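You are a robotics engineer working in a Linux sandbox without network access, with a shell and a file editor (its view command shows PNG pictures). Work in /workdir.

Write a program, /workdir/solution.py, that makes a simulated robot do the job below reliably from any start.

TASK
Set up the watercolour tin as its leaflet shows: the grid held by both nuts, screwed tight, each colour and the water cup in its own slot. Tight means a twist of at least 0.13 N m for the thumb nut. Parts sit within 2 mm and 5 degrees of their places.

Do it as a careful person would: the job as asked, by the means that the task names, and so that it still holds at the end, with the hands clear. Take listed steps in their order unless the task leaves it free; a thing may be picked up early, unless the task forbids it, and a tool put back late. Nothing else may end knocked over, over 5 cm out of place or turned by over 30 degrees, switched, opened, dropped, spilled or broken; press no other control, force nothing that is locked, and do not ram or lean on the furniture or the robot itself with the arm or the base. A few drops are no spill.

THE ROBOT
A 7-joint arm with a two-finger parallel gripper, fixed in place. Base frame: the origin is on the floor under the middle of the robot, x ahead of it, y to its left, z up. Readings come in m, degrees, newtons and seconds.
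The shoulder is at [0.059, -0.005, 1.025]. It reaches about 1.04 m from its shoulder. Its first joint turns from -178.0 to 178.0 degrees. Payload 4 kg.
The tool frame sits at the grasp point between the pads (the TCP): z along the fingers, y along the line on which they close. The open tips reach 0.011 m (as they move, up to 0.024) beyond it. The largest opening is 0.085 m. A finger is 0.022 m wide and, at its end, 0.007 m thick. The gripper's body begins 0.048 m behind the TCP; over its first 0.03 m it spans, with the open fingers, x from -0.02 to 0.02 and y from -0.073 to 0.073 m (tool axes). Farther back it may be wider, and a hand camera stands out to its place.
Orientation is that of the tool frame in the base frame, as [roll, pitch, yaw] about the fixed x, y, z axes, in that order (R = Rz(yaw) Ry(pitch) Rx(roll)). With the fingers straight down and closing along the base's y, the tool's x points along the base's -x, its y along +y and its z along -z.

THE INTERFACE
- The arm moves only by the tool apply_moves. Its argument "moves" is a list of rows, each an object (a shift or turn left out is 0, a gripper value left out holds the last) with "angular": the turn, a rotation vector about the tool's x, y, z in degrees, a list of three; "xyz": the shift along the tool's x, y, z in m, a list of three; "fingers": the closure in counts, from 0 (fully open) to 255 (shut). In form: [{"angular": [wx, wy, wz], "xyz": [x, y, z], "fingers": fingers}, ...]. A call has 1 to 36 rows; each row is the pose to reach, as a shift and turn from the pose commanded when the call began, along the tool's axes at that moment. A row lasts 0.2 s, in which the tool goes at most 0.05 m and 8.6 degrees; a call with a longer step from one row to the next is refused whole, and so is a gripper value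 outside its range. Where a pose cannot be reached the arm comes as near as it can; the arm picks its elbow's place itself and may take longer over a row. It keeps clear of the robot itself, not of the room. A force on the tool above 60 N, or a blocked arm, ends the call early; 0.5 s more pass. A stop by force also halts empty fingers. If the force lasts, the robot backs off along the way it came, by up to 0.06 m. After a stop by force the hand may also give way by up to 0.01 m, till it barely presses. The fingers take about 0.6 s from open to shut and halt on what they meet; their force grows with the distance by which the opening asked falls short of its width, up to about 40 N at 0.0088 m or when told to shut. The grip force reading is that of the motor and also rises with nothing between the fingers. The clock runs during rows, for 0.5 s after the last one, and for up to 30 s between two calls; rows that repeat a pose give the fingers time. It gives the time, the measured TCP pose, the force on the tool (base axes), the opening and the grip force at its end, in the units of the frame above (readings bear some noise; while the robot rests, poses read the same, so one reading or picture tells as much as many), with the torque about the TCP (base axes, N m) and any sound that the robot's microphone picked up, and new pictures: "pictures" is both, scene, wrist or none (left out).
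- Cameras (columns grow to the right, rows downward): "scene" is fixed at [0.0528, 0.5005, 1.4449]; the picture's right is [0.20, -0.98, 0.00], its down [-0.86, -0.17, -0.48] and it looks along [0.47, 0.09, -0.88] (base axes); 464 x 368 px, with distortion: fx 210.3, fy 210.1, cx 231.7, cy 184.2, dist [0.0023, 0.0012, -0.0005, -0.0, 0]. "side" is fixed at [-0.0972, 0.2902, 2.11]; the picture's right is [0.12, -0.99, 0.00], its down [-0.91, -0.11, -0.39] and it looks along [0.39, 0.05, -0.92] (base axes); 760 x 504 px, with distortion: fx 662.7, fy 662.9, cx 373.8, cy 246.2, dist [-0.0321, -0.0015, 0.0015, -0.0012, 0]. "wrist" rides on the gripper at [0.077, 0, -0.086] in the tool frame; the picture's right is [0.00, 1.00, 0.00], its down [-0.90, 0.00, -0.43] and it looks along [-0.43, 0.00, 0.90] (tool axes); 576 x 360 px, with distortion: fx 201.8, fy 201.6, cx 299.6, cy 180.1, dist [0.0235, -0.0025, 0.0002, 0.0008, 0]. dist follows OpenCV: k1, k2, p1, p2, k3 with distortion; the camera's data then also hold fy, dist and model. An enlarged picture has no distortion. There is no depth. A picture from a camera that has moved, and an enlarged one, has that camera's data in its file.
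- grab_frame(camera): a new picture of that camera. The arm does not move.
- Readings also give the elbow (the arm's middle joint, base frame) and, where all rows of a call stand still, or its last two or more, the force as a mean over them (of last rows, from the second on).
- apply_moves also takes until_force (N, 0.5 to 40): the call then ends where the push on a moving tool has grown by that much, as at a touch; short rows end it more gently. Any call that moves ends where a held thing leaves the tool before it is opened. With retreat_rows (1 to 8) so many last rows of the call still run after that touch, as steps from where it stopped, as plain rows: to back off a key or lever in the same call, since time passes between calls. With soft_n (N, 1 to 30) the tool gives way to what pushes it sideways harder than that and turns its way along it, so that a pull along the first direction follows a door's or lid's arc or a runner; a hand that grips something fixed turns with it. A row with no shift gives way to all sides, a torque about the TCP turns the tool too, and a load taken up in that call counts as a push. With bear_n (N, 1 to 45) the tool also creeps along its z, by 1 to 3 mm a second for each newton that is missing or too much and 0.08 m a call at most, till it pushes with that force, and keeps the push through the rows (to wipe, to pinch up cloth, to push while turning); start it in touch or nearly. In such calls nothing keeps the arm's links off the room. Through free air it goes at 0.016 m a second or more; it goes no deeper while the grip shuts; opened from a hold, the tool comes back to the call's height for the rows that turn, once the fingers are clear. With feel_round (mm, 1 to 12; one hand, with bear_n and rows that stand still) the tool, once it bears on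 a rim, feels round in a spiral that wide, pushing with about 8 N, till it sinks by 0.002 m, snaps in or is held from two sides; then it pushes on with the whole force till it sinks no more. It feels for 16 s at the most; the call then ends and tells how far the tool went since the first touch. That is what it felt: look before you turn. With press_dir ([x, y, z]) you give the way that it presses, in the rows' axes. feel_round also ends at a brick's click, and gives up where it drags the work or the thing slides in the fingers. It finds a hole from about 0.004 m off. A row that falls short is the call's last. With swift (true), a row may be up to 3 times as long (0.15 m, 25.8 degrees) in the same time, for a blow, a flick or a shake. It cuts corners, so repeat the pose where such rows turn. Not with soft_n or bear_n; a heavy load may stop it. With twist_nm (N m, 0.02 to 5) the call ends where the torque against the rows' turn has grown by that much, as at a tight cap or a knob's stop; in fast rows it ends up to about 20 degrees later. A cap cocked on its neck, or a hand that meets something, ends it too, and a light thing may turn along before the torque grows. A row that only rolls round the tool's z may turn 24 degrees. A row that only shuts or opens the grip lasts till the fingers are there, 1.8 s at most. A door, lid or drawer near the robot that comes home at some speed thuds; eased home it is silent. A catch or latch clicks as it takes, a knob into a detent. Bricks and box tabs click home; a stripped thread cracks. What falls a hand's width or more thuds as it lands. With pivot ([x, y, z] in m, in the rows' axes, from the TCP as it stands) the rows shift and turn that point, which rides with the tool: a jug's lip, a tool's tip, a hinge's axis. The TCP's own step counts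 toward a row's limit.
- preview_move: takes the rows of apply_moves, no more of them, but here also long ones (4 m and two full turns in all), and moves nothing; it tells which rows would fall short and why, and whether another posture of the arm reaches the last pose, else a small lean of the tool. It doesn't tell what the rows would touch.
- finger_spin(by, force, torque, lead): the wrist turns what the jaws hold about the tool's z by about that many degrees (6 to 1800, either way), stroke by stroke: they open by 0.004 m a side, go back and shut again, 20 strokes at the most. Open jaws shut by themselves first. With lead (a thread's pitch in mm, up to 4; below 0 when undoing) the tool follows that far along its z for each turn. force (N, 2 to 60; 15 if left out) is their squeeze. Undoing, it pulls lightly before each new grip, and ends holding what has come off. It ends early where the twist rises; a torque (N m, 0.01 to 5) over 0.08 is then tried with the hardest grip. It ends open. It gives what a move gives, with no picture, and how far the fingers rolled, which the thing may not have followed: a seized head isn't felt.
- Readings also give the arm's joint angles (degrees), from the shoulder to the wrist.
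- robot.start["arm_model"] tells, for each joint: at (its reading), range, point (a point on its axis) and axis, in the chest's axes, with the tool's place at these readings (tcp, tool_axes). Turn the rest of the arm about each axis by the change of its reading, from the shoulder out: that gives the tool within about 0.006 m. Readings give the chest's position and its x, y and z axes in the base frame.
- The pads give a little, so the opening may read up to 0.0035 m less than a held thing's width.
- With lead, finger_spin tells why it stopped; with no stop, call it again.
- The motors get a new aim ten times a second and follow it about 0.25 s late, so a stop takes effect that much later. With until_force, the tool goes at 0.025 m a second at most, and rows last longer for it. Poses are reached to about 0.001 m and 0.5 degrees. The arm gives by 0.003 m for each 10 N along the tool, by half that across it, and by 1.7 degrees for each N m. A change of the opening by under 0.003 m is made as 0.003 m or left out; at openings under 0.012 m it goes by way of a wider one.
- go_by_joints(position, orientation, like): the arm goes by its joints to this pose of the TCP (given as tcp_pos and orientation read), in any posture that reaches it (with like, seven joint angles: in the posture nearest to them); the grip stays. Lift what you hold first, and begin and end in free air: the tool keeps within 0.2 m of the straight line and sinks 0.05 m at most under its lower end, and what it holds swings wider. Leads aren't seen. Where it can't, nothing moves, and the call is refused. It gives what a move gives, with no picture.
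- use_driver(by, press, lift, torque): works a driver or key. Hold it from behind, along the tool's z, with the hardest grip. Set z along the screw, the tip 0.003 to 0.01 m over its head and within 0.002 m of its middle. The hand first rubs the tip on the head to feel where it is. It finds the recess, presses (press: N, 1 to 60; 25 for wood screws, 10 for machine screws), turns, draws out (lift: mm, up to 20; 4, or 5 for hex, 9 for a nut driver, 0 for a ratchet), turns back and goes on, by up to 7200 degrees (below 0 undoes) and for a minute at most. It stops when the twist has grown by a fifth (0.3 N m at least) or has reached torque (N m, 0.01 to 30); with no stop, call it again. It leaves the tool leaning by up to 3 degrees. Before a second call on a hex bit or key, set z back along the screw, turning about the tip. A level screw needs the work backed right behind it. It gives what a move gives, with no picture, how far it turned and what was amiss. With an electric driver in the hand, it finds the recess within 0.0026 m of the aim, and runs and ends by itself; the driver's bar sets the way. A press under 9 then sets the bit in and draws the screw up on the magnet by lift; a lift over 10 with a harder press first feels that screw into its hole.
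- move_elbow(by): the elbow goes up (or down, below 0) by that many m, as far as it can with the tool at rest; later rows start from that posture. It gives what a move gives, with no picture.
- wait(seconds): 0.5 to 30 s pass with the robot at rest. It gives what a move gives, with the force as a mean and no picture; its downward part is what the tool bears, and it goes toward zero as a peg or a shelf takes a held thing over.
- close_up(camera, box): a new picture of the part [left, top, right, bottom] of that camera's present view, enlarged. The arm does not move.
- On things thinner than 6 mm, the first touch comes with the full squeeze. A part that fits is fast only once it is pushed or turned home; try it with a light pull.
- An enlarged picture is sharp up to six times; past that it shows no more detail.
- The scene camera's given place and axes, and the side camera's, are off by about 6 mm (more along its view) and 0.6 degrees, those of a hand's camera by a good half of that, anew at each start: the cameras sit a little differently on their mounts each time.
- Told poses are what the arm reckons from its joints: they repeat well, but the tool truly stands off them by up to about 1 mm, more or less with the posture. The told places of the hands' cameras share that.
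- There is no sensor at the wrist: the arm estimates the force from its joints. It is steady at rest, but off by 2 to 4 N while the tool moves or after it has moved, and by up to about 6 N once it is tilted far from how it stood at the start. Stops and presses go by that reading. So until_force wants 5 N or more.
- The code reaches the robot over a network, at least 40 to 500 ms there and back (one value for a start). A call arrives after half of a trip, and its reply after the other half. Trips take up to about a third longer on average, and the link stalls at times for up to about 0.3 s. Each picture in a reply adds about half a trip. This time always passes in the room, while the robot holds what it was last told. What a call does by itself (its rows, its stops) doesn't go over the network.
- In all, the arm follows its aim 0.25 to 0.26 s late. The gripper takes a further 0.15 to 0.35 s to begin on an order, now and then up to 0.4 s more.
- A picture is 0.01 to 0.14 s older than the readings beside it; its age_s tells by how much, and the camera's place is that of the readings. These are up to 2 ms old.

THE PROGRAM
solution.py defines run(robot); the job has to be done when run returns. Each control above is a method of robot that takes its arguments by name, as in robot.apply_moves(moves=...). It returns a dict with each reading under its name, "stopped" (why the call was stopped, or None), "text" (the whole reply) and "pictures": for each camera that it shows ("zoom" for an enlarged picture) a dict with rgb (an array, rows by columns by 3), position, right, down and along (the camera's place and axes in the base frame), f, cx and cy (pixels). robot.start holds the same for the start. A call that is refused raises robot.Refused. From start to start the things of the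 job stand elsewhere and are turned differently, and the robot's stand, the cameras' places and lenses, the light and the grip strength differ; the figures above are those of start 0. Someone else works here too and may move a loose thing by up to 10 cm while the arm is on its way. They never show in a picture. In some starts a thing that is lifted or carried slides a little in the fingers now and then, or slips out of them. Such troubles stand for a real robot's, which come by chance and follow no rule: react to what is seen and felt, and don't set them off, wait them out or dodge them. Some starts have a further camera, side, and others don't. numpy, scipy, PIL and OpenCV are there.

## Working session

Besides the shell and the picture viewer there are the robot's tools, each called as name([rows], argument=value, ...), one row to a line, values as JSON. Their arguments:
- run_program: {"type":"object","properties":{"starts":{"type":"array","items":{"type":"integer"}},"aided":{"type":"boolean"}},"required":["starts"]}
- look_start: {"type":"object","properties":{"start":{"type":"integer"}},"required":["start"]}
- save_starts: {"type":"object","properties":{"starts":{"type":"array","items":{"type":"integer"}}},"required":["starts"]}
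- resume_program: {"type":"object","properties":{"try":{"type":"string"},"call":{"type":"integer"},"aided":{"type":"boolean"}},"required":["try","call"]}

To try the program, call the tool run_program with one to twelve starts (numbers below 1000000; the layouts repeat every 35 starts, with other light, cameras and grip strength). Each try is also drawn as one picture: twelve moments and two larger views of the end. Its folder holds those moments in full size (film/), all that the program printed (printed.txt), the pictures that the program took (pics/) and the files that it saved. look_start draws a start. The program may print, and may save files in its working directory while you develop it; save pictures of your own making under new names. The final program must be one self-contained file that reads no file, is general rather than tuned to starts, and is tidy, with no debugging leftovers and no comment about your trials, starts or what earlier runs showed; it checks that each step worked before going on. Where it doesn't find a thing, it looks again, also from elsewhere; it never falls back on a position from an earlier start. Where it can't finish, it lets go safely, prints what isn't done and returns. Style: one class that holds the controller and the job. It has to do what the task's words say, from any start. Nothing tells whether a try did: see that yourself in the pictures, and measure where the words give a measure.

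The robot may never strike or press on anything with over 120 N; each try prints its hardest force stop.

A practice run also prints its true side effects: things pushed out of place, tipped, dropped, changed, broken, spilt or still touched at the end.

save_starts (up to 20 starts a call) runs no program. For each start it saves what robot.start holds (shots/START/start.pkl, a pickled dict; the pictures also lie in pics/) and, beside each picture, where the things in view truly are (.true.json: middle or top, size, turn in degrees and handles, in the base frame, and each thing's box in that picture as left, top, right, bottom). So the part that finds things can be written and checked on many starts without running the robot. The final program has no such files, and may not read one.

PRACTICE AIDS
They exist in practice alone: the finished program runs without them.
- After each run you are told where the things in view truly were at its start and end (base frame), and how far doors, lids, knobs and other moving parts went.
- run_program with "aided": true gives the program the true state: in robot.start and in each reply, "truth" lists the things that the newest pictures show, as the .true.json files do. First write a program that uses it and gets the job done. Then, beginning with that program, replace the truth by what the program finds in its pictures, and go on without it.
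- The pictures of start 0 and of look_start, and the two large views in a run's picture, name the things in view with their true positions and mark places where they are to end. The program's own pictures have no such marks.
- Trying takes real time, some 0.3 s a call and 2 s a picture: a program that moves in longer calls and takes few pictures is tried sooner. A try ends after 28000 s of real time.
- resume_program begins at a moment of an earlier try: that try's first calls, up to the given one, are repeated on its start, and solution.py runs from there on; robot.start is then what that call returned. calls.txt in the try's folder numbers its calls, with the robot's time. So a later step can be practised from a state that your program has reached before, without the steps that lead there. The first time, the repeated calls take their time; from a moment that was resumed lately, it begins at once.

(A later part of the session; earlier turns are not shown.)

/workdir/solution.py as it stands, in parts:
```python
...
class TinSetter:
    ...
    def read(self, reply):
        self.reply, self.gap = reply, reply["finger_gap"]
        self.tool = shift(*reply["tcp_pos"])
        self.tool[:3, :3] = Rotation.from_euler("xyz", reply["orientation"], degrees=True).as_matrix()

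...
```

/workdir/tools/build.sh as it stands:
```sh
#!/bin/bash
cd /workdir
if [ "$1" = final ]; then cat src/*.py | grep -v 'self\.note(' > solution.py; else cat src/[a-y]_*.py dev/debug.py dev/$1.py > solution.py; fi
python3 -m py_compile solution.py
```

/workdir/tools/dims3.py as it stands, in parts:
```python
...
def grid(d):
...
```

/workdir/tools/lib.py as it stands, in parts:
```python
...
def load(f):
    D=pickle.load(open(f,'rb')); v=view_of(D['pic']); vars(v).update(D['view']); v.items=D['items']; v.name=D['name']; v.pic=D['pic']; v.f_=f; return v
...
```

```bash
cd /workdir && tools/build.sh final && wc -l solution.py && awk 'length>120' solution.py | head; grep -n 'note\|truth' solution.py | head; python3 -c "import ast;ast.parse(open('solution.py').read());print('ok')"; cp solution.py dev/final_v2.py; head -40 solution.py
```

```text
1732 solution.py
ok
"""Set up the watercolour tin as its leaflet shows: grid, both thumb nuts, ten colours and the water cup.

Things are found by fitting edge models of the kit to pictures from the hand's camera. Each is taken upright, measured
in the fingers, lowered into its place by feel and checked there. After a mishap the table is searched anew.
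"""
import collections
import functools
import itertools
from types import SimpleNamespace as Rec

import cv2
import numpy as np
from scipy.optimize import linear_sum_assignment
from scipy.spatial.transform import Rotation

X, Y, Z = np.eye(3)


# ---------------------------------------------------------------- poses (4 x 4, metres, degrees)

def shift(x=0.0, y=0.0, z=0.0):
    pose = np.eye(4)
    pose[:3, 3] = x, y, z
    return pose


def turn(axis, degrees=1.0):
    pose = np.eye(4)
    pose[:3, :3] = cv2.Rodrigues(np.radians(np.asarray(axis, float) * degrees))[0]
    return pose


def placed(pose, point):
    """The orientation of pose, at another point."""
    pose = pose.copy()
    pose[:3, 3] = point
    return pose


def nudged(pose, change):
```

run_program(starts=[2101,2104,2107,2110,2113,2116,2119,2122,2125,2128,2131,2134])

```text
start 2101: the program ran to its end; ended at 1036 s after 377 calls; force stops 0; side effects: none; picture: runs/033_start2101/film.png
truly, at the start (base frame, m): studio paint tin middle [0.475, 0.382, 0.749], turned -45.0 degrees; pan grid middle [0.257, 0.616, 0.76], turned -45.0 degrees; water cup middle [0.071, 0.601, 0.761], turned -169.0 degrees; yellow paint pan middle [0.786, 0.052, 0.748], turned 70.0 degrees; orange paint pan middle [0.717, 0.05, 0.757], turned 68.0 degrees; red paint pan middle [0.518, 0.51, 0.748], turned -78.0 degrees; pink paint pan middle [0.389, 0.244, 0.748], turned -124.0 degrees; purple paint pan middle [0.663, 0.317, 0.757], turned 70.0 degrees; blue paint pan middle [0.62, 0.044, 0.757], turned 99.0 degrees; teal paint pan middle [0.684, 0.204, 0.757], turned -140.0 degrees; green paint pan middle [0.82, 0.136, 0.754], turned -111.0 degrees; brown paint pan middle [0.731, 0.126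, 0.757], turned -53.0 degrees; black paint pan middle [0.739, 0.181, 0.757], turned 47.0 degrees; thumb nut middle [0.135, 0.484, 0.747], turned 138.0 degrees; thumb nut middle [0.31, 0.386, 0.747], turned -67.0 degrees; pan board middle [0.655, 0.155, 0.744], turned -45.0 degrees
truly, at the end (base frame, m): studio paint tin middle [0.475, 0.383, 0.749], turned -45.0 degrees; pan grid middle [0.475, 0.383, 0.755], turned -45.0 degrees; water cup middle [0.476, 0.383, 0.758], turned 135.0 degrees; yellow paint pan middle [0.452, 0.456, 0.752], turned 135.0 degrees; orange paint pan middle [0.476, 0.432, 0.752], turned 135.0 degrees; red paint pan middle [0.5, 0.408, 0.752], turned 135.0 degrees; pink paint pan middle [0.524, 0.384, 0.752], turned -45.0 degrees; purple paint pan middle [0.548, 0.359, 0.752], turned 135.0 degrees; blue paint pan middle [0.402, 0.406, 0.752], turned 135.0 degrees; teal paint pan middle [0.426, 0.382, 0.752], turned -45.0 degrees; green paint pan middle [0.451, 0.359, 0.752], turned 135.0 degrees; brown paint pan middle [0.475, 0.335, 0.752], turned -45.0 degrees; black paint pan middle [0.499, 0.31, 0.752], turned 135.0 degrees; thumb nut middle [0.551, 0.307, 0.757], turned 102.0 degrees; thumb nut middle [0.398, 0.459, 0.757], turned -91.0 degrees; pan board middle [0.655, 0.155, 0.744], turned -45.0 degrees
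Setback at the green pan: the pan slipped out of the fingers.
Setback at the green pan: the pan is not where it was.
The tin is set up.

start 2104: the program ran to its end; ended at 889 s after 322 calls; force stops 0; side effects: none; picture: runs/033_start2104/film.png
truly, at the start (base frame, m): studio paint tin middle [0.372, 0.42, 0.749], turned -56.0 degrees; pan grid middle [0.152, 0.639, 0.76], turned -45.0 degrees; water cup middle [-0.042, 0.601, 0.751], turned 126.0 degrees; yellow paint pan middle [0.319, 0.226, 0.748], turned -134.0 degrees; orange paint pan middle [0.65, 0.092, 0.753], turned -102.0 degrees; red paint pan middle [0.36, 0.186, 0.748], turned -169.0 degrees; pink paint pan middle [0.526, 0.308, 0.757], turned -20.0 degrees; purple paint pan middle [0.684, 0.208, 0.757], turned 47.0 degrees; blue paint pan middle [0.458, 0.23, 0.757], turned -30.0 degrees; teal paint pan middle [0.549, 0.028, 0.757], turned -173.0 degrees; green paint pan middle [0.535, 0.238, 0.757], turned 67.0 degrees; brown paint pan middle [0.63, 0.162, 0.757], turned -53.0 degrees; black paint pan middle [0.261, 0.315, 0.748], turned -119.0 degrees; thumb nut middle [0.039, 0.509, 0.747], turned 63.0 degrees; thumb nut middle [0.164, 0.386, 0.747], turned 33.0 degrees; pan board middle [0.553, 0.191, 0.744], turned -45.0 degrees
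truly, at the end (base frame, m): studio paint tin middle [0.371, 0.422, 0.749], turned -56.0 degrees; pan grid middle [0.372, 0.422, 0.755], turned -56.0 degrees; water cup middle [0.371, 0.421, 0.758], turned -56.0 degrees; yellow paint pan middle [0.362, 0.498, 0.752], turned -56.0 degrees; orange paint pan middle [0.382, 0.47, 0.752], turned -56.0 degrees; red paint pan middle [0.4, 0.442, 0.752], turned 124.0 degrees; pink paint pan middle [0.419, 0.414, 0.752], turned -56.0 degrees; purple paint pan middle [0.439, 0.385, 0.752], turned 124.0 degrees; blue paint pan middle [0.304, 0.459, 0.752], turned -56.0 degrees; teal paint pan middle [0.323, 0.431, 0.752], turned 124.0 degrees; green paint pan middle [0.343, 0.403, 0.752], turned 124.0 degrees; brown paint pan middle [0.362, 0.375, 0.752], turned -56.0 degrees; black paint pan middle [0.381, 0.346, 0.752], turned -55.0 degrees; thumb nut middle [0.432, 0.332, 0.757], turned 33.0 degrees; thumb nut middle [0.311, 0.511, 0.757], turned 8.0 degrees; watercolour tin leaflet middle [0.552, 0.571, 0.873], turned -45.0 degrees
The tin is set up.

start 2107: the program ran to its end; ended at 1079 s after 444 calls; force stops 0; side effects: none; picture: runs/033_start2107/film.png
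truly, at the start (base frame, m): studio paint tin middle [0.475, 0.453, 0.749], turned -45.0 degrees; pan grid middle [0.267, 0.678, 0.76], turned -48.0 degrees; water cup middle [0.064, 0.624, 0.754], turned 96.0 degrees; yellow paint pan middle [0.743, 0.378, 0.748], turned -149.0 degrees; orange paint pan middle [0.811, 0.326, 0.748], turned 78.0 degrees; red paint pan middle [0.676, 0.173, 0.757], turned -166.0 degrees; pink paint pan middle [0.651, 0.11, 0.757], turned -144.0 degrees; purple paint pan middle [0.675, -0.004, 0.748], turned 4.0 degrees; blue paint pan middle [0.426, 0.245, 0.748], turned 46.0 degrees; teal paint pan middle [0.69, 0.294, 0.757], turned 132.0 degrees; green paint pan middle [0.702, 0.063, 0.748], turned -94.0 degrees; brown paint pan middle [0.736, 0.197, 0.757], turned -53.0 degrees; black paint pan middle [0.393, 0.357, 0.748], turned 14.0 degrees; thumb nut middle [0.185, 0.577, 0.756], turned -129.0 degrees; thumb nut middle [0.173, 0.52, 0.747], turned 71.0 degrees; pan board middle [0.659, 0.226, 0.744], turned -45.0 degrees
truly, at the end (base frame, m): studio paint tin middle [0.474, 0.453, 0.749], turned -45.0 degrees; pan grid middle [0.474, 0.454, 0.755], turned -46.0 degrees; water cup middle [0.474, 0.453, 0.758], turned -46.0 degrees; yellow paint pan middle [0.451, 0.527, 0.752], turned 134.0 degrees; orange paint pan middle [0.475, 0.503, 0.752], turned 134.0 degrees; red paint pan middle [0.499, 0.478, 0.752], turned 134.0 degrees; pink paint pan middle [0.522, 0.454, 0.752], turned -46.0 degrees; purple paint pan middle [0.547, 0.429, 0.752], turned -46.0 degrees; blue paint pan middle [0.401, 0.478, 0.752], turned 134.0 degrees; teal paint pan middle [0.425, 0.454, 0.752], turned 134.0 degrees; green paint pan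 middle [0.449, 0.429, 0.752], turned -46.0 degrees; brown paint pan middle [0.472, 0.405, 0.752], turned -46.0 degrees; black paint pan middle [0.496, 0.38, 0.752], turned -46.0 degrees; thumb nut middle [0.55, 0.376, 0.757], turned -160.0 degrees; thumb nut middle [0.399, 0.53, 0.757], turned 42.0 degrees; pan board middle [0.659, 0.226, 0.744], turned -45.0 degrees
Setback at the left nut: the nut slipped out of the fingers.
Setback at the left nut: the nut slipped out of the fingers.
Setback at the right nut: the nut slipped out of the fingers.
Setback at the water cup: the cup slipped out of the fingers.
The tin is set up.

start 2110: the program ran to its end; ended at 944 s after 360 calls; force stops 0; side effects: none; picture: runs/033_start2110/film.png
truly, at the start (base frame, m): studio paint tin middle [0.511, 0.417, 0.749], turned -45.0 degrees; pan grid middle [0.299, 0.642, 0.76], turned -44.0 degrees; water cup middle [0.176, 0.54, 0.759], turned -150.0 degrees; yellow paint pan middle [0.574, 0.088, 0.753], turned 110.0 degrees; orange paint pan middle [0.507, 0.192, 0.754], turned 75.0 degrees; red paint pan middle [0.803, 0.34, 0.748], turned -134.0 degrees; pink paint pan middle [0.597, 0.244, 0.757], turned -154.0 degrees; purple paint pan middle [0.852, 0.209, 0.757], turned -132.0 degrees; blue paint pan middle [0.681, 0.066, 0.757], turned 85.0 degrees; teal paint pan middle [0.82, 0.055, 0.748], turned -173.0 degrees; green paint pan middle [0.665, 0.228, 0.757], turned 48.0 degrees; brown paint pan middle [0.767, 0.158, 0.757], turned -52.0 degrees; black paint pan middle [0.433, 0.331, 0.748], turned 37.0 degrees; thumb nut middle [0.271, 0.525, 0.756], turned 95.0 degrees; thumb nut middle [0.35, 0.375, 0.747], turned 78.0 degrees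; pan board middle [0.69, 0.187, 0.744], turned -44.0 degrees
truly, at the end (base frame, m): studio paint tin middle [0.509, 0.417, 0.749], turned -44.0 degrees; pan grid middle [0.509, 0.417, 0.755], turned -44.0 degrees; water cup middle [0.509, 0.417, 0.758], turned 136.0 degrees; yellow paint pan middle [0.483, 0.49, 0.752], turned 136.0 degrees; orange paint pan middle [0.508, 0.466, 0.752], turned 136.0 degrees; red paint pan middle [0.533, 0.443, 0.752], turned 136.0 degrees; pink paint pan middle [0.557, 0.419, 0.752], turned 136.0 degrees; purple paint pan middle [0.583, 0.396, 0.752], turned 137.0 degrees; blue paint pan middle [0.435, 0.438, 0.752], turned 136.0 degrees; teal paint pan middle [0.46, 0.415, 0.752], turned 136.0 degrees; green paint pan middle [0.485, 0.392, 0.752], turned 137.0 degrees; brown paint pan middle [0.509, 0.369, 0.752], turned -44.0 degrees; black paint pan middle [0.534, 0.345, 0.752], turned -43.0 degrees; thumb nut middle [0.431, 0.492, 0.757], turned 79.0 degrees; thumb nut middle [0.587, 0.343, 0.757], turned -1.0 degrees; watercolour tin leaflet middle [0.663, 0.599, 0.873], turned -45.0 degrees
Setback at the brown pan: the pan slipped out of the fingers.
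The tin is set up.

start 2113: the program ran to its end; ended at 956 s after 354 calls; force stops 0; side effects: none; picture: runs/033_start2113/film.png
truly, at the start (base frame, m): studio paint tin middle [0.433, 0.418, 0.749], turned -49.0 degrees; pan grid middle [0.223, 0.643, 0.76], turned -44.0 degrees; water cup middle [0.065, 0.559, 0.751], turned 148.0 degrees; yellow paint pan middle [0.542, 0.183, 0.757], turned 99.0 degrees; orange paint pan middle [0.765, 0.048, 0.748], turned 111.0 degrees; red paint pan middle [0.587, 0.269, 0.757], turned -85.0 degrees; pink paint pan middle [0.745, 0.202, 0.757], turned 129.0 degrees; purple paint pan middle [0.557, 0.078, 0.757], turned -13.0 degrees; blue paint pan middle [0.627, 0.354, 0.757], turned -84.0 degrees; teal paint pan middle [0.75, 0.32, 0.748], turned -116.0 degrees; green paint pan middle [0.39, 0.258, 0.748], turned 76.0 degrees; brown paint pan middle [0.7, 0.162, 0.757], turned -53.0 degrees; black paint pan middle [0.615, 0.014, 0.757], turned 154.0 degrees; thumb nut middle [0.196, 0.453, 0.747], turned -46.0 degrees; thumb nut middle [0.248, 0.384, 0.747], turned 165.0 degrees; pan board middle [0.624, 0.191, 0.744], turned -45.0 degrees
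truly, at the end (base frame, m): studio paint tin middle [0.429, 0.417, 0.749], turned -49.0 degrees; pan grid middle [0.43, 0.417, 0.755], turned -49.0 degrees; water cup middle [0.43, 0.418, 0.758], turned -49.0 degrees; yellow paint pan middle [0.411, 0.491, 0.752], turned 132.0 degrees; orange paint pan middle [0.433, 0.466, 0.752], turned 131.0 degrees; red paint pan middle [0.456, 0.44, 0.752], turned -48.0 degrees; pink paint pan middle [0.478, 0.415, 0.752], turned 131.0 degrees; purple paint pan middle [0.501, 0.389, 0.752], turned -49.0 degrees; blue paint pan middle [0.358, 0.445, 0.752], turned -49.0 degrees; teal paint pan middle [0.38, 0.42, 0.752], turned -49.0 degrees; green paint pan middle [0.403, 0.395, 0.752], turned 131.0 degrees; brown paint pan middle [0.426, 0.369, 0.752], turned -48.0 degrees; black paint pan middle [0.448, 0.343, 0.752], turned -48.0 degrees; thumb nut middle [0.5, 0.336, 0.757], turned -46.0 degrees; thumb nut middle [0.358, 0.498, 0.757], turned 131.0 degrees; watercolour tin leaflet middle [0.596, 0.61, 0.873], turned -40.0 degrees
Setback at the black pan: the pan slipped out of the fingers.
The tin is set up.

start 2116: the program ran to its end; ended at 951 s after 366 calls; force stops 0; side effects: none; picture: runs/033_start2116/film.png
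truly, at the start (base frame, m): studio paint tin middle [0.475, 0.311, 0.749], turned -45.0 degrees; pan grid middle [0.263, 0.539, 0.76], turned -42.0 degrees; water cup middle [0.099, 0.548, 0.763], turned 75.0 degrees; yellow paint pan middle [0.84, 0.162, 0.748], turned -81.0 degrees; orange paint pan middle [0.48, 0.108, 0.751], turned -87.0 degrees; red paint pan middle [0.796, 0.018, 0.751], turned -32.0 degrees; pink paint pan middle [0.722, 0.193, 0.757], turned -68.0 degrees; purple paint pan middle [0.343, 0.18, 0.748], turned 31.0 degrees; blue paint pan middle [0.786, 0.103, 0.757], turned 11.0 degrees; teal paint pan middle [0.653, 0.245, 0.757], turned -17.0 degrees; green paint pan middle [0.428, 0.172, 0.748], turned 13.0 degrees; brown paint pan middle [0.736, 0.056, 0.757], turned -53.0 degrees; black paint pan middle [0.598, 0.08, 0.757], turned -50.0 degrees; thumb nut middle [0.146, 0.4, 0.747], turned 68.0 degrees; thumb nut middle [0.265, 0.322, 0.747], turned 127.0 degrees; grid board middle [0.24, 0.514, 0.744], turned -42.0 degrees
truly, at the end (base frame, m): studio paint tin middle [0.476, 0.31, 0.749], turned -45.0 degrees; pan grid middle [0.476, 0.309, 0.755], turned -45.0 degrees; water cup middle [0.477, 0.309, 0.758], turned -46.0 degrees; yellow paint pan middle [0.453, 0.382, 0.752], turned -45.0 degrees; orange paint pan middle [0.477, 0.358, 0.752], turned -45.0 degrees; red paint pan middle [0.501, 0.334, 0.752], turned 135.0 degrees; pink paint pan middle [0.525, 0.31, 0.752], turned -45.0 degrees; purple paint pan middle [0.55, 0.286, 0.752], turned -45.0 degrees; blue paint pan middle [0.403, 0.333, 0.752], turned -45.0 degrees; teal paint pan middle [0.427, 0.309, 0.752], turned -45.0 degrees; green paint pan middle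 [0.451, 0.285, 0.752], turned -45.0 degrees; brown paint pan middle [0.476, 0.261, 0.752], turned -45.0 degrees; black paint pan middle [0.5, 0.236, 0.752], turned -45.0 degrees; thumb nut middle [0.552, 0.233, 0.757], turned 43.0 degrees; thumb nut middle [0.399, 0.386, 0.757], turned 107.0 degrees; watercolour tin leaflet middle [0.654, 0.482, 0.873], turned -42.0 degrees
The tin is set up.

start 2119: the program ran to its end; ended at 1101 s after 372 calls; force stops 0; side effects: none; picture: runs/033_start2119/film.png
truly, at the start (base frame, m): studio paint tin middle [0.369, 0.488, 0.749], turned -45.0 degrees; pan grid middle [0.159, 0.703, 0.76], turned -46.0 degrees; water cup middle [-0.011, 0.614, 0.754], turned -83.0 degrees; yellow paint pan middle [0.54, 0.305, 0.757], turned 60.0 degrees; orange paint pan middle [0.488, 0.11, 0.753], turned -104.0 degrees; red paint pan middle [0.386, 0.646, 0.748], turned 10.0 degrees; pink paint pan middle [0.439, 0.204, 0.757], turned -94.0 degrees; purple paint pan middle [0.67, 0.129, 0.748], turned 1.0 degrees; blue paint pan middle [0.426, 0.256, 0.757], turned 138.0 degrees; teal paint pan middle [0.559, 0.15, 0.757], turned 42.0 degrees; green paint pan middle [0.451, 0.57, 0.748], turned -55.0 degrees; brown paint pan middle [0.627, 0.233, 0.757], turned -52.0 degrees; black paint pan middle [0.614, 0.413, 0.748], turned 136.0 degrees; thumb nut middle [0.075, 0.63, 0.756], turned 143.0 degrees; thumb nut middle [0.233, 0.438, 0.747], turned 45.0 degrees; grid board middle [0.135, 0.68, 0.744], turned -46.0 degrees
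truly, at the end (base frame, m): studio paint tin middle [0.369, 0.487, 0.749], turned -45.0 degrees; pan grid middle [0.369, 0.488, 0.755], turned -45.0 degrees; water cup middle [0.37, 0.487, 0.758], turned 135.0 degrees; yellow paint pan middle [0.346, 0.561, 0.752], turned 135.0 degrees; orange paint pan middle [0.37, 0.537, 0.752], turned -45.0 degrees; red paint pan middle [0.393, 0.512, 0.752], turned -45.0 degrees; pink paint pan middle [0.418, 0.489, 0.752], turned -45.0 degrees; purple paint pan middle [0.442, 0.464, 0.752], turned -45.0 degrees; blue paint pan middle [0.296, 0.511, 0.752], turned 135.0 degrees; teal paint pan middle [0.32, 0.487, 0.752], turned 135.0 degrees; green paint pan middle [0.344, 0.463, 0.752], turned -45.0 degrees; brown paint pan middle [0.368, 0.439, 0.752], turned -45.0 degrees; black paint pan middle [0.393, 0.415, 0.752], turned 135.0 degrees; thumb nut middle [0.445, 0.411, 0.757], turned 177.0 degrees; thumb nut middle [0.293, 0.564, 0.757], turned 2.0 degrees; pan board middle [0.549, 0.261, 0.744], turned -44.0 degrees
Setback at the orange pan: the pan slipped out of the fingers.
The tin is set up.

start 2122: the program ran to its end; ended at 1030 s after 323 calls; force stops 0; side effects: none; picture: runs/033_start2122/film.png
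truly, at the start (base frame, m): studio paint tin middle [0.334, 0.453, 0.749], turned -45.0 degrees; pan grid middle [0.117, 0.674, 0.76], turned -45.0 degrees; water cup middle [-0.055, 0.784, 0.754], turned -39.0 degrees; yellow paint pan middle [0.467, 0.083, 0.755], turned -1.0 degrees; orange paint pan middle [0.571, 0.31, 0.757], turned -84.0 degrees; red paint pan middle [0.244, 0.355, 0.748], turned 71.0 degrees; pink paint pan middle [0.636, 0.291, 0.757], turned -102.0 degrees; purple paint pan middle [0.138, 0.447, 0.748], turned 101.0 degrees; blue paint pan middle [0.301, 0.26, 0.748], turned -24.0 degrees; teal paint pan middle [0.641, 0.054, 0.748], turned 72.0 degrees; green paint pan middle [0.498, 0.317, 0.757], turned -10.0 degrees; brown paint pan middle [0.606, 0.196, 0.757], turned -51.0 degrees; black paint pan middle [0.661, 0.231, 0.757], turned -63.0 degrees; thumb nut middle [-0.064, 0.622, 0.747], turned -48.0 degrees; thumb nut middle [0.041, 0.531, 0.747], turned -37.0 degrees; pan board middle [0.528, 0.223, 0.744], turned -43.0 degrees
truly, at the end (base frame, m): studio paint tin middle [0.335, 0.451, 0.749], turned -45.0 degrees; pan grid middle [0.336, 0.451, 0.755], turned -45.0 degrees; water cup middle [0.336, 0.45, 0.758], turned -45.0 degrees; yellow paint pan middle [0.312, 0.524, 0.752], turned -45.0 degrees; orange paint pan middle [0.336, 0.5, 0.752], turned -45.0 degrees; red paint pan middle [0.361, 0.476, 0.752], turned 135.0 degrees; pink paint pan middle [0.385, 0.451, 0.752], turned -45.0 degrees; purple paint pan middle [0.409, 0.427, 0.752], turned 135.0 degrees; blue paint pan middle [0.263, 0.475, 0.752], turned -45.0 degrees; teal paint pan middle [0.287, 0.45, 0.752], turned -45.0 degrees; green paint pan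 middle [0.312, 0.426, 0.752], turned -45.0 degrees; brown paint pan middle [0.335, 0.402, 0.752], turned -45.0 degrees; black paint pan middle [0.359, 0.378, 0.752], turned -45.0 degrees; thumb nut middle [0.411, 0.374, 0.757], turned -45.0 degrees; thumb nut middle [0.259, 0.528, 0.757], turned -65.0 degrees; pan board middle [0.528, 0.223, 0.744], turned -43.0 degrees
The tin is set up.

start 2125: the program ran to its end; ended at 1145 s after 385 calls; force stops 0; side effects: none; picture: runs/033_start2125/film.png
truly, at the start (base frame, m): studio paint tin middle [0.306, 0.407, 0.749], turned -44.0 degrees; pan grid middle [0.085, 0.649, 0.76], turned -46.0 degrees; water cup middle [-0.065, 0.621, 0.763], turned 120.0 degrees; yellow paint pan middle [0.42, 0.244, 0.757], turned 24.0 degrees; orange paint pan middle [0.388, 0.073, 0.748], turned 46.0 degrees; red paint pan middle [0.694, 0.189, 0.748], turned 97.0 degrees; pink paint pan middle [0.456, 0.435, 0.748], turned 157.0 degrees; purple paint pan middle [0.296, 0.236, 0.748], turned 26.0 degrees; blue paint pan middle [0.467, -0.013, 0.751], turned 178.0 degrees; teal paint pan middle [0.671, 0.311, 0.748], turned -97.0 degrees; green paint pan middle [0.512, 0.353, 0.757], turned -159.0 degrees; brown paint pan middle [0.57, 0.162, 0.757], turned -51.0 degrees; black paint pan middle [0.612, 0.383, 0.748], turned 148.0 degrees; thumb nut middle [0.03, 0.465, 0.747], turned -23.0 degrees; thumb nut middle [0.164, 0.307, 0.747], turned -38.0 degrees; pan board middle [0.492, 0.189, 0.744], turned -43.0 degrees
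truly, at the end (base frame, m): studio paint tin middle [0.305, 0.406, 0.749], turned -45.0 degrees; pan grid middle [0.305, 0.406, 0.755], turned -45.0 degrees; water cup middle [0.305, 0.406, 0.758], turned -45.0 degrees; yellow paint pan middle [0.281, 0.479, 0.752], turned -45.0 degrees; orange paint pan middle [0.305, 0.455, 0.752], turned 135.0 degrees; red paint pan middle [0.33, 0.431, 0.752], turned 135.0 degrees; pink paint pan middle [0.353, 0.407, 0.752], turned 135.0 degrees; purple paint pan middle [0.378, 0.383, 0.752], turned -45.0 degrees; blue paint pan middle [0.232, 0.429, 0.752], turned 135.0 degrees; teal paint pan middle [0.256, 0.406, 0.752], turned -45.0 degrees; green paint pan middle [0.28, 0.382, 0.752], turned 135.0 degrees; brown paint pan middle [0.305, 0.358, 0.752], turned -45.0 degrees; black paint pan middle [0.329, 0.333, 0.752], turned -45.0 degrees; thumb nut middle [0.382, 0.33, 0.757], turned -60.0 degrees; thumb nut middle [0.229, 0.482, 0.757], turned -15.0 degrees; pan board middle [0.492, 0.189, 0.744], turned -43.0 degrees
Setback at the orange pan: the fingers missed the pan.
The tin is set up.

start 2128: the program ran to its end; ended at 1479 s after 542 calls; force stops 0; side effects: none; picture: runs/033_start2128/film.png
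truly, at the start (base frame, m): studio paint tin middle [0.475, 0.311, 0.749], turned -45.0 degrees; pan grid middle [0.265, 0.526, 0.76], turned -48.0 degrees; water cup middle [0.094, 0.658, 0.754], turned 110.0 degrees; yellow paint pan middle [0.87, 0.208, 0.748], turned -179.0 degrees; orange paint pan middle [0.376, 0.226, 0.748], turned -33.0 degrees; red paint pan middle [0.782, -0.01, 0.748], turned -7.0 degrees; pink paint pan middle [0.765, 0.122, 0.757], turned 79.0 degrees; purple paint pan middle [0.611, -0.091, 0.748], turned 137.0 degrees; blue paint pan middle [0.637, 0.07, 0.757], turned 106.0 degrees; teal paint pan middle [0.68, 0.306, 0.748], turned 60.0 degrees; green paint pan middle [0.56, 0.179, 0.751], turned 55.0 degrees; brown paint pan middle [0.736, 0.056, 0.757], turned -53.0 degrees; black paint pan middle [0.571, 0.053, 0.757], turned -12.0 degrees; thumb nut middle [0.118, 0.463, 0.75], turned -45.0 degrees; thumb nut middle [0.254, 0.293, 0.747], turned -130.0 degrees; grid board middle [0.24, 0.504, 0.744], turned -48.0 degrees
truly, at the end (base frame, m): studio paint tin middle [0.475, 0.31, 0.749], turned -45.0 degrees; pan grid middle [0.475, 0.311, 0.755], turned -45.0 degrees; water cup middle [0.476, 0.311, 0.758], turned -44.0 degrees; yellow paint pan middle [0.451, 0.383, 0.752], turned 135.0 degrees; orange paint pan middle [0.476, 0.359, 0.752], turned -45.0 degrees; red paint pan middle [0.5, 0.336, 0.752], turned -45.0 degrees; pink paint pan middle [0.524, 0.312, 0.752], turned 135.0 degrees; purple paint pan middle [0.549, 0.288, 0.752], turned 135.0 degrees; blue paint pan middle [0.402, 0.334, 0.752], turned 135.0 degrees; teal paint pan middle [0.426, 0.31, 0.752], turned 135.0 degrees; green paint pan middle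 [0.451, 0.286, 0.752], turned -45.0 degrees; brown paint pan middle [0.475, 0.262, 0.752], turned -45.0 degrees; black paint pan middle [0.499, 0.238, 0.752], turned -44.0 degrees; thumb nut middle [0.552, 0.234, 0.757], turned -137.0 degrees; thumb nut middle [0.398, 0.386, 0.757], turned -130.0 degrees; pan board middle [0.659, 0.085, 0.744], turned -45.0 degrees
Setback at the grid: the fingers missed the grid.
Setback at the pink pan: the pan slipped out of the fingers.
Setback at the green pan: the pan slipped out of the fingers.
Setback at the green pan: the fingers missed the pan.
Setback at the black pan: the pan slipped out of the fingers.
The tin is set up.

start 2131: the program ran to its end; ended at 870 s after 324 calls; force stops 0; side effects: none; picture: runs/033_start2131/film.png
truly, at the start (base frame, m): studio paint tin middle [0.443, 0.342, 0.749], turned -50.0 degrees; pan grid middle [0.219, 0.569, 0.76], turned -52.0 degrees; water cup middle [0.061, 0.533, 0.76], turned -131.0 degrees; yellow paint pan middle [0.382, 0.182, 0.748], turned -116.0 degrees; orange paint pan middle [0.757, -0.053, 0.748], turned -17.0 degrees; red paint pan middle [0.799, 0.032, 0.748], turned 13.0 degrees; pink paint pan middle [0.506, 0.003, 0.748], turned -135.0 degrees; purple paint pan middle [0.629, 0.191, 0.757], turned 101.0 degrees; blue paint pan middle [0.585, -0.008, 0.757], turned -63.0 degrees; teal paint pan middle [0.663, 0.136, 0.757], turned -51.0 degrees; green paint pan middle [0.54, 0.163, 0.757], turned 41.0 degrees; brown paint pan middle [0.7, 0.091, 0.757], turned -53.0 degrees; black paint pan middle [0.766, 0.134, 0.757], turned -168.0 degrees; thumb nut middle [0.139, 0.391, 0.747], turned -142.0 degrees; thumb nut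 middle [0.302, 0.3, 0.747], turned -59.0 degrees; pan board middle [0.624, 0.12, 0.744], turned -45.0 degrees
truly, at the end (base frame, m): studio paint tin middle [0.443, 0.343, 0.749], turned -50.0 degrees; pan grid middle [0.442, 0.344, 0.755], turned -50.0 degrees; water cup middle [0.442, 0.344, 0.758], turned 130.0 degrees; yellow paint pan middle [0.425, 0.419, 0.752], turned -50.0 degrees; orange paint pan middle [0.447, 0.393, 0.752], turned -50.0 degrees; red paint pan middle [0.469, 0.366, 0.752], turned 131.0 degrees; pink paint pan middle [0.491, 0.34, 0.752], turned -50.0 degrees; purple paint pan middle [0.513, 0.315, 0.752], turned 130.0 degrees; blue paint pan middle [0.372, 0.374, 0.752], turned -50.0 degrees; teal paint pan middle [0.393, 0.347, 0.752], turned -50.0 degrees; green paint pan middle [0.416, 0.321, 0.752], turned 129.0 degrees; brown paint pan middle [0.437, 0.295, 0.752], turned -50.0 degrees; black paint pan middle [0.46, 0.269, 0.752], turned -50.0 degrees; thumb nut middle [0.512, 0.26, 0.757], turned -169.0 degrees; thumb nut middle [0.373, 0.425, 0.757], turned -14.0 degrees; pan board middle [0.624, 0.12, 0.744], turned -45.0 degrees
The tin is set up.

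start 2134: the program ran to its end; ended at 1187 s after 395 calls; force stops 0; side effects: none; picture: runs/033_start2134/film.png
truly, at the start (base frame, m): studio paint tin middle [0.404, 0.382, 0.749], turned -45.0 degrees; pan grid middle [0.191, 0.607, 0.76], turned -47.0 degrees; water cup middle [0.004, 0.701, 0.754], turned 96.0 degrees; yellow paint pan middle [0.576, 0.26, 0.757], turned -146.0 degrees; orange paint pan middle [0.339, 0.182, 0.748], turned -164.0 degrees; red paint pan middle [0.441, 0.193, 0.754], turned 78.0 degrees; pink paint pan middle [0.239, 0.319, 0.748], turned 109.0 degrees; purple paint pan middle [0.512, 0.018, 0.748], turned 38.0 degrees; blue paint pan middle [0.753, 0.34, 0.748], turned 69.0 degrees; teal paint pan middle [0.705, 0.2, 0.757], turned -66.0 degrees; green paint pan middle [0.711, 0.085, 0.748], turned -40.0 degrees; brown paint pan middle [0.665, 0.126, 0.757], turned -53.0 degrees; black paint pan middle [0.301, 0.298, 0.748], turned 174.0 degrees; thumb nut middle [0.064, 0.477, 0.747], turned 144.0 degrees; thumb nut middle [0.216, 0.37, 0.747], turned 140.0 degrees; pan board middle [0.588, 0.156, 0.744], turned -45.0 degrees
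truly, at the end (base frame, m): studio paint tin middle [0.404, 0.382, 0.749], turned -45.0 degrees; pan grid middle [0.404, 0.382, 0.755], turned -45.0 degrees; water cup middle [0.405, 0.382, 0.758], turned -45.0 degrees; yellow paint pan middle [0.38, 0.455, 0.752], turned 135.0 degrees; orange paint pan middle [0.404, 0.431, 0.752], turned 135.0 degrees; red paint pan middle [0.428, 0.407, 0.752], turned 135.0 degrees; pink paint pan middle [0.453, 0.383, 0.752], turned 135.0 degrees; purple paint pan middle [0.477, 0.358, 0.752], turned -45.0 degrees; blue paint pan middle [0.331, 0.405, 0.752], turned -45.0 degrees; teal paint pan middle [0.355, 0.381, 0.752], turned -45.0 degrees; green paint pan middle [0.38, 0.357, 0.752], turned -45.0 degrees; brown paint pan middle [0.404, 0.333, 0.752], turned -45.0 degrees; black paint pan middle [0.428, 0.309, 0.752], turned 135.0 degrees; thumb nut middle [0.481, 0.306, 0.757], turned 131.0 degrees; thumb nut middle [0.327, 0.458, 0.757], turned 88.0 degrees; pan board middle [0.588, 0.155, 0.744], turned -45.0 degrees
Setback at the brown pan: the pan is not where it was.
Setback at the water cup: the cup slipped out of the fingers.
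Setback at the water cup: the tin is not where it was.
The tin is set up.
```

```bash
cd /workdir && cat > tools/measure33.py <<'EOF'
import numpy as np
# start: tin(x,y,yaw), grid(x,y,yaw), cup, 10 pans, 2 nuts
D = {
2101: "475 383 -45;475 383 -45;476 383 135;452 456 135;476 432 135;500 408 135;524 384 -45;548 359 135;402 406 135;426 382 -45;451 359 135;475 335 -45;499 310 135;551 307;398 459",
2104: "371 422 -56;372 422 -56;371 421 -56;362 498 -56;382 470 -56;400 442 124;419 414 -56;439 385 124;304 459 -56;323 431 124;343 403 124;362 375 -56;381 346 -55;432 332;311 511",
2107: "474 453 -45;474 454 -46;474 453 -46;451 527 134;475 503 134;499 478 134;522 454 -46;547 429 -46;401 478 134;425 454 134;449 429 -46;472 405 -46;496 380 -46;550 376;399 530",
2110: "509 417 -44;509 417 -44;509 417 136;483 490 136;508 466 136;533 443 136;557 419 136;583 396 137;435 438 136;460 415 136;485 392 137;509 369 -44;534 345 -43;587 343;431 492",
2113: "429 417 -49;430 417 -49;430 418 -49;411 491 132;433 466 131;456 440 -48;478 415 131;501 389 -49;358 445 -49;380 420 -49;403 395 131;426 369 -48;448 343 -48;500 336;358 498",
2116: "476 310 -45;476 309 -45;477 309 -46;453 382 -45;477 358 -45;501 334 135;525 310 -45;550 286 -45;403 333 -45;427 309 -45;451 285 -45;476 261 -45;500 236 -45;552 233;399 386",
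2119: "369 487 -45;369 488 -45;370 487 135;346 561 135;370 537 -45;393 512 -45;418 489 -45;442 464 -45;296 511 135;320 487 135;344 463 -45;368 439 -45;393 415 135;445 411;293 564",
2122: "335 451 -45;336 451 -45;336 450 -45;312 524 -45;336 500 -45;361 476 135;385 451 -45;409 427 135;263 475 -45;287 450 -45;312 426 -45;335 402 -45;359 378 -45;411 374;259 528",
2125: "305 406 -45;305 406 -45;305 406 -45;281 479 -45;305 455 135;330 431 135;353 407 135;378 383 -45;232 429 135;256 406 -45;280 382 135;305 358 -45;329 333 -45;382 330;229 482",
2128: "475 310 -45;475 311 -45;476 311 -44;451 383 135;476 359 -45;500 336 -45;524 312 135;549 288 135;402 334 135;426 310 135;451 286 -45;475 262 -45;499 238 -44;552 234;398 386",
2131: "443 343 -50;442 344 -50;442 344 130;425 419 -50;447 393 -50;469 366 131;491 340 -50;513 315 130;372 374 -50;393 347 -50;416 321 129;437 295 -50;460 269 -50;512 260;373 425",
2134: "404 382 -45;404 382 -45;405 382 -45;380 455 135;404 431 135;428 407 135;453 383 135;477 358 -45;331 405 -45;355 381 -45;380 357 -45;404 333 -45;428 309 135;481 306;327 458",
}
want = [(0,0),(0,0)] + [(34*(k-2), y) for y in (35,-35) for k in range(5)] + [(108,0),(-108,0)]
for s, t in D.items():
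    rows = [list(map(float, r.split())) for r in t.split(';')]
    out = []
    for ref in (0, 1):
        x, y, a = rows[ref]
        best = None
        for da in np.linspace(-.5, .5, 11):
            c, sn = np.cos(np.radians(a+da)), np.sin(np.radians(a+da))
            e = [np.hypot(r[0]-(x+c*w[0]-sn*w[1]), r[1]-(y+sn*w[0]+c*w[1])) for r, w in zip(rows[1:], want)]
            if da == 0 or abs(da) < 1e-9: raw = max(e)
            best = max(e) if best is None else min(best, max(e))
        out += [raw, best]
    ang = max(abs((r[2]-rows[0][2]+90) % 180-90) for r in rows[1:13])
    print(s, 'vs tin raw %.1f, within rounding of turn %.1f | vs grid %.1f %.1f' % tuple(out), 'deg', ang)
EOF
python3 tools/measure33.py; grep -n -i 'leaflet' solution.py | head -20
```

```text
2101 vs tin raw 1.1, within rounding of turn 1.1 | vs grid 1.1 1.1 deg 0.0
2104 vs tin raw 1.3, within rounding of turn 1.2 | vs grid 1.4 1.4 deg 1.0
2107 vs tin raw 1.7, within rounding of turn 1.3 | vs grid 1.7 1.2 deg 1.0
2110 vs tin raw 1.5, within rounding of turn 1.1 | vs grid 1.5 1.1 deg 1.0
2113 vs tin raw 1.4, within rounding of turn 1.4 | vs grid 1.3 1.3 deg 1.0
2116 vs tin raw 1.4, within rounding of turn 1.4 | vs grid 1.2 1.1 deg 1.0
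2119 vs tin raw 1.3, within rounding of turn 1.3 | vs grid 1.4 1.4 deg 0.0
2122 vs tin raw 1.8, within rounding of turn 1.6 | vs grid 1.5 1.1 deg 0.0
2125 vs tin raw 1.1, within rounding of turn 1.0 | vs grid 1.1 1.0 deg 0.0
2128 vs tin raw 1.8, within rounding of turn 1.4 | vs grid 1.5 1.1 deg 1.0
2131 vs tin raw 1.8, within rounding of turn 1.7 | vs grid 1.8 1.6 deg 1.0
2134 vs tin raw 1.0, within rounding of turn 1.0 | vs grid 1.0 1.0 deg 0.0
1:"""Set up the watercolour tin as its leaflet shows: grid, both thumb nuts, ten colours and the water cup.
211:def leaflet_model():
217:    return Rec(name="leaflet", edges=face, solids=[], sides=(front, shift(y=0.193) @ turn(Z, 180) @ front))
220:TIN, GRID, PAN, CUP, NUT, LEAFLET = tin_model(), grid_model(), pan_model(), cup_model(), nut_model(), leaflet_model()
223:# The leaflet's steps after the grid, in their order, with each part's place in the grid's axes.
881:def find_leaflet(view, tin):
882:    """The leaflet's sides as blocks. Its foot is a long step from the table to white card behind the tin."""
887:    return [block(pose @ side, (0.44, 0.3, 0.06)) for side in LEAFLET.sides if score > 0.35]
986:        self.boards, self.leaflet, self.parts, self.bad_poses = [], [], [], []
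1143:        solids = self.fixtures(ribs=not (target and target.model is GRID)) + self.leaflet + self.walls()
1201:        """Find tin, grid, boards and leaflet from high above."""
1214:            self.tin, self.boards, self.leaflet = tin, find_boards(view, tin), find_leaflet(view, tin)
1244:        known += [block(side.pose, 2 * side.half - 0.012) for side in self.leaflet]
1694:        """Do the leaflet's steps in their order; after a mishap, take stock and go on."""
```

View /workdir/runs/033_start2128/film.png

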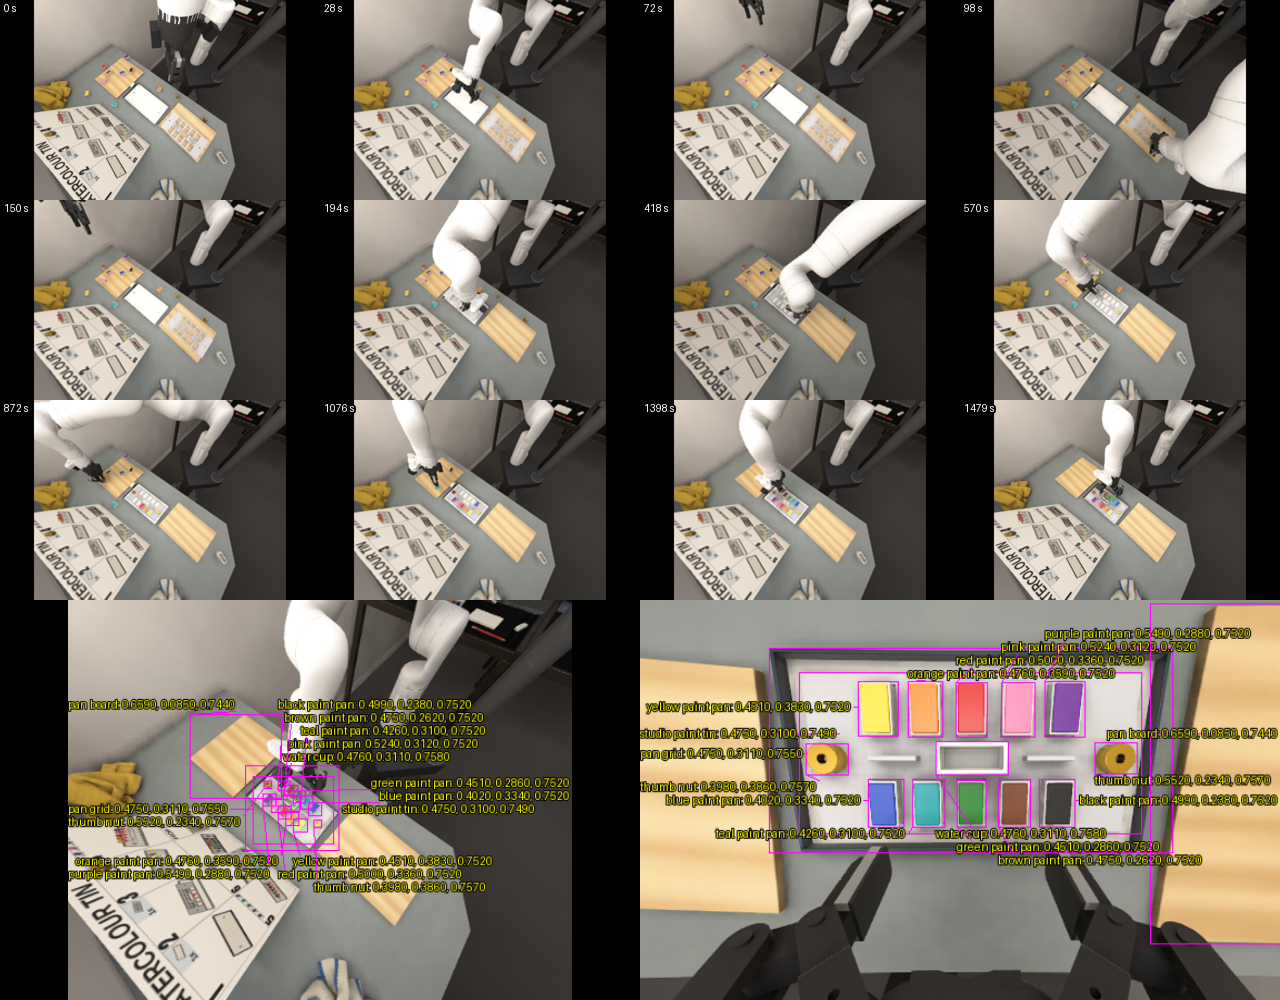

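```bash
cd /workdir && ls shots | wc -l; ls shots | tr '\n' ' '; echo; ls shots/0 shots/0/pics; python3 - <<'EOF'
import json,glob
f=sorted(glob.glob('shots/0/pics/*.true.json')+glob.glob('shots/0/*.true.json'))
print(f)
d=json.load(open(f[0]))
print(str(d)[:700])
EOF
sed -n 218,240p solution.py; ls view | head -60 | tr '\n' ' '
```

```text
35
0 1 10 11 12 13 14 15 16 17 18 19 2 20 21 22 23 24 25 26 27 28 29 3 30 31 32 33 34 4 5 6 7 8 9 
shots/0:
pics
start.pkl

shots/0/pics:
000_scene.json
000_scene.png
000_scene.true.json
000_side.json
000_side.png
000_side.true.json
000_wrist.json
000_wrist.png
000_wrist.true.json
['shots/0/pics/000_scene.true.json', 'shots/0/pics/000_side.true.json', 'shots/0/pics/000_wrist.true.json']
{'time_s': 0.0, 'things': [{'name': 'studio paint tin', 'centre': [0.43, 0.496, 0.749], 'size': [0.28, 0.15, 0.018], 'yaw': -44.0, 'tilt': 0, 'foot_top_z': [0.74, 0.758], 'box': [209, 155, 293, 224]}, {'name': 'pan grid', 'centre': [0.223, 0.709, 0.76], 'size': [0.25, 0.122, 0.022], 'yaw': -45.0, 'tilt': 0, 'foot_top_z': [0.749, 0.771], 'box': [138, 196, 221, 266]}, {'name': 'water cup', 'centre': [0.111, 0.634, 0.763], 'size': [0.05, 0.022, 0.028], 'yaw': 41.0, 'tilt': 0, 'foot_top_z': [0.749, 0.777], 'box': [184, 258, 199, 278]}, {'name': 'yellow paint pan', 'centre': [0.697, 0.349, 0.757], 'size': [0.022, 0.036, 0.017], 'yaw': 175.0, 'tilt': 0, 'foot_top_z': [0.749, 0.766], 'box': [291, 1


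TIN, GRID, PAN, CUP, NUT, LEAFLET = tin_model(), grid_model(), pan_model(), cup_model(), nut_model(), leaflet_model()
SMALL_PARTS = (PAN, CUP, NUT)

# The leaflet's steps after the grid, in their order, with each part's place in the grid's axes.
PLACES = {"left nut": Rec(model=NUT, pose=shift(-STUD_X, 0, PLATE + 0.007)),
          "right nut": Rec(model=NUT, pose=shift(STUD_X, 0, PLATE + 0.007)),
          **{name: Rec(model=PAN, pose=shift(x, y, PAN.size[2] / 2)) for name, (x, y) in SLOTS.items()},
          "water cup": Rec(model=CUP, pose=shift(z=CUP.size[2] / 2))}


def body_of(model, pose, margin=0.0):
    """A thing as a block."""
    return block(pose @ shift(z=model.size[2] / 2 * (model is GRID or model is TIN)), model.size + margin)


def ribs_of(grid, margin=0.0):
    return [block(grid @ rib.pose, 2 * rib.half + margin) for rib in GRID.solids]


def corners(model):
    if model is NUT:
ev.pkl m1.png m2.png mounts.pkl mounts2.pkl truth.pkl 
```

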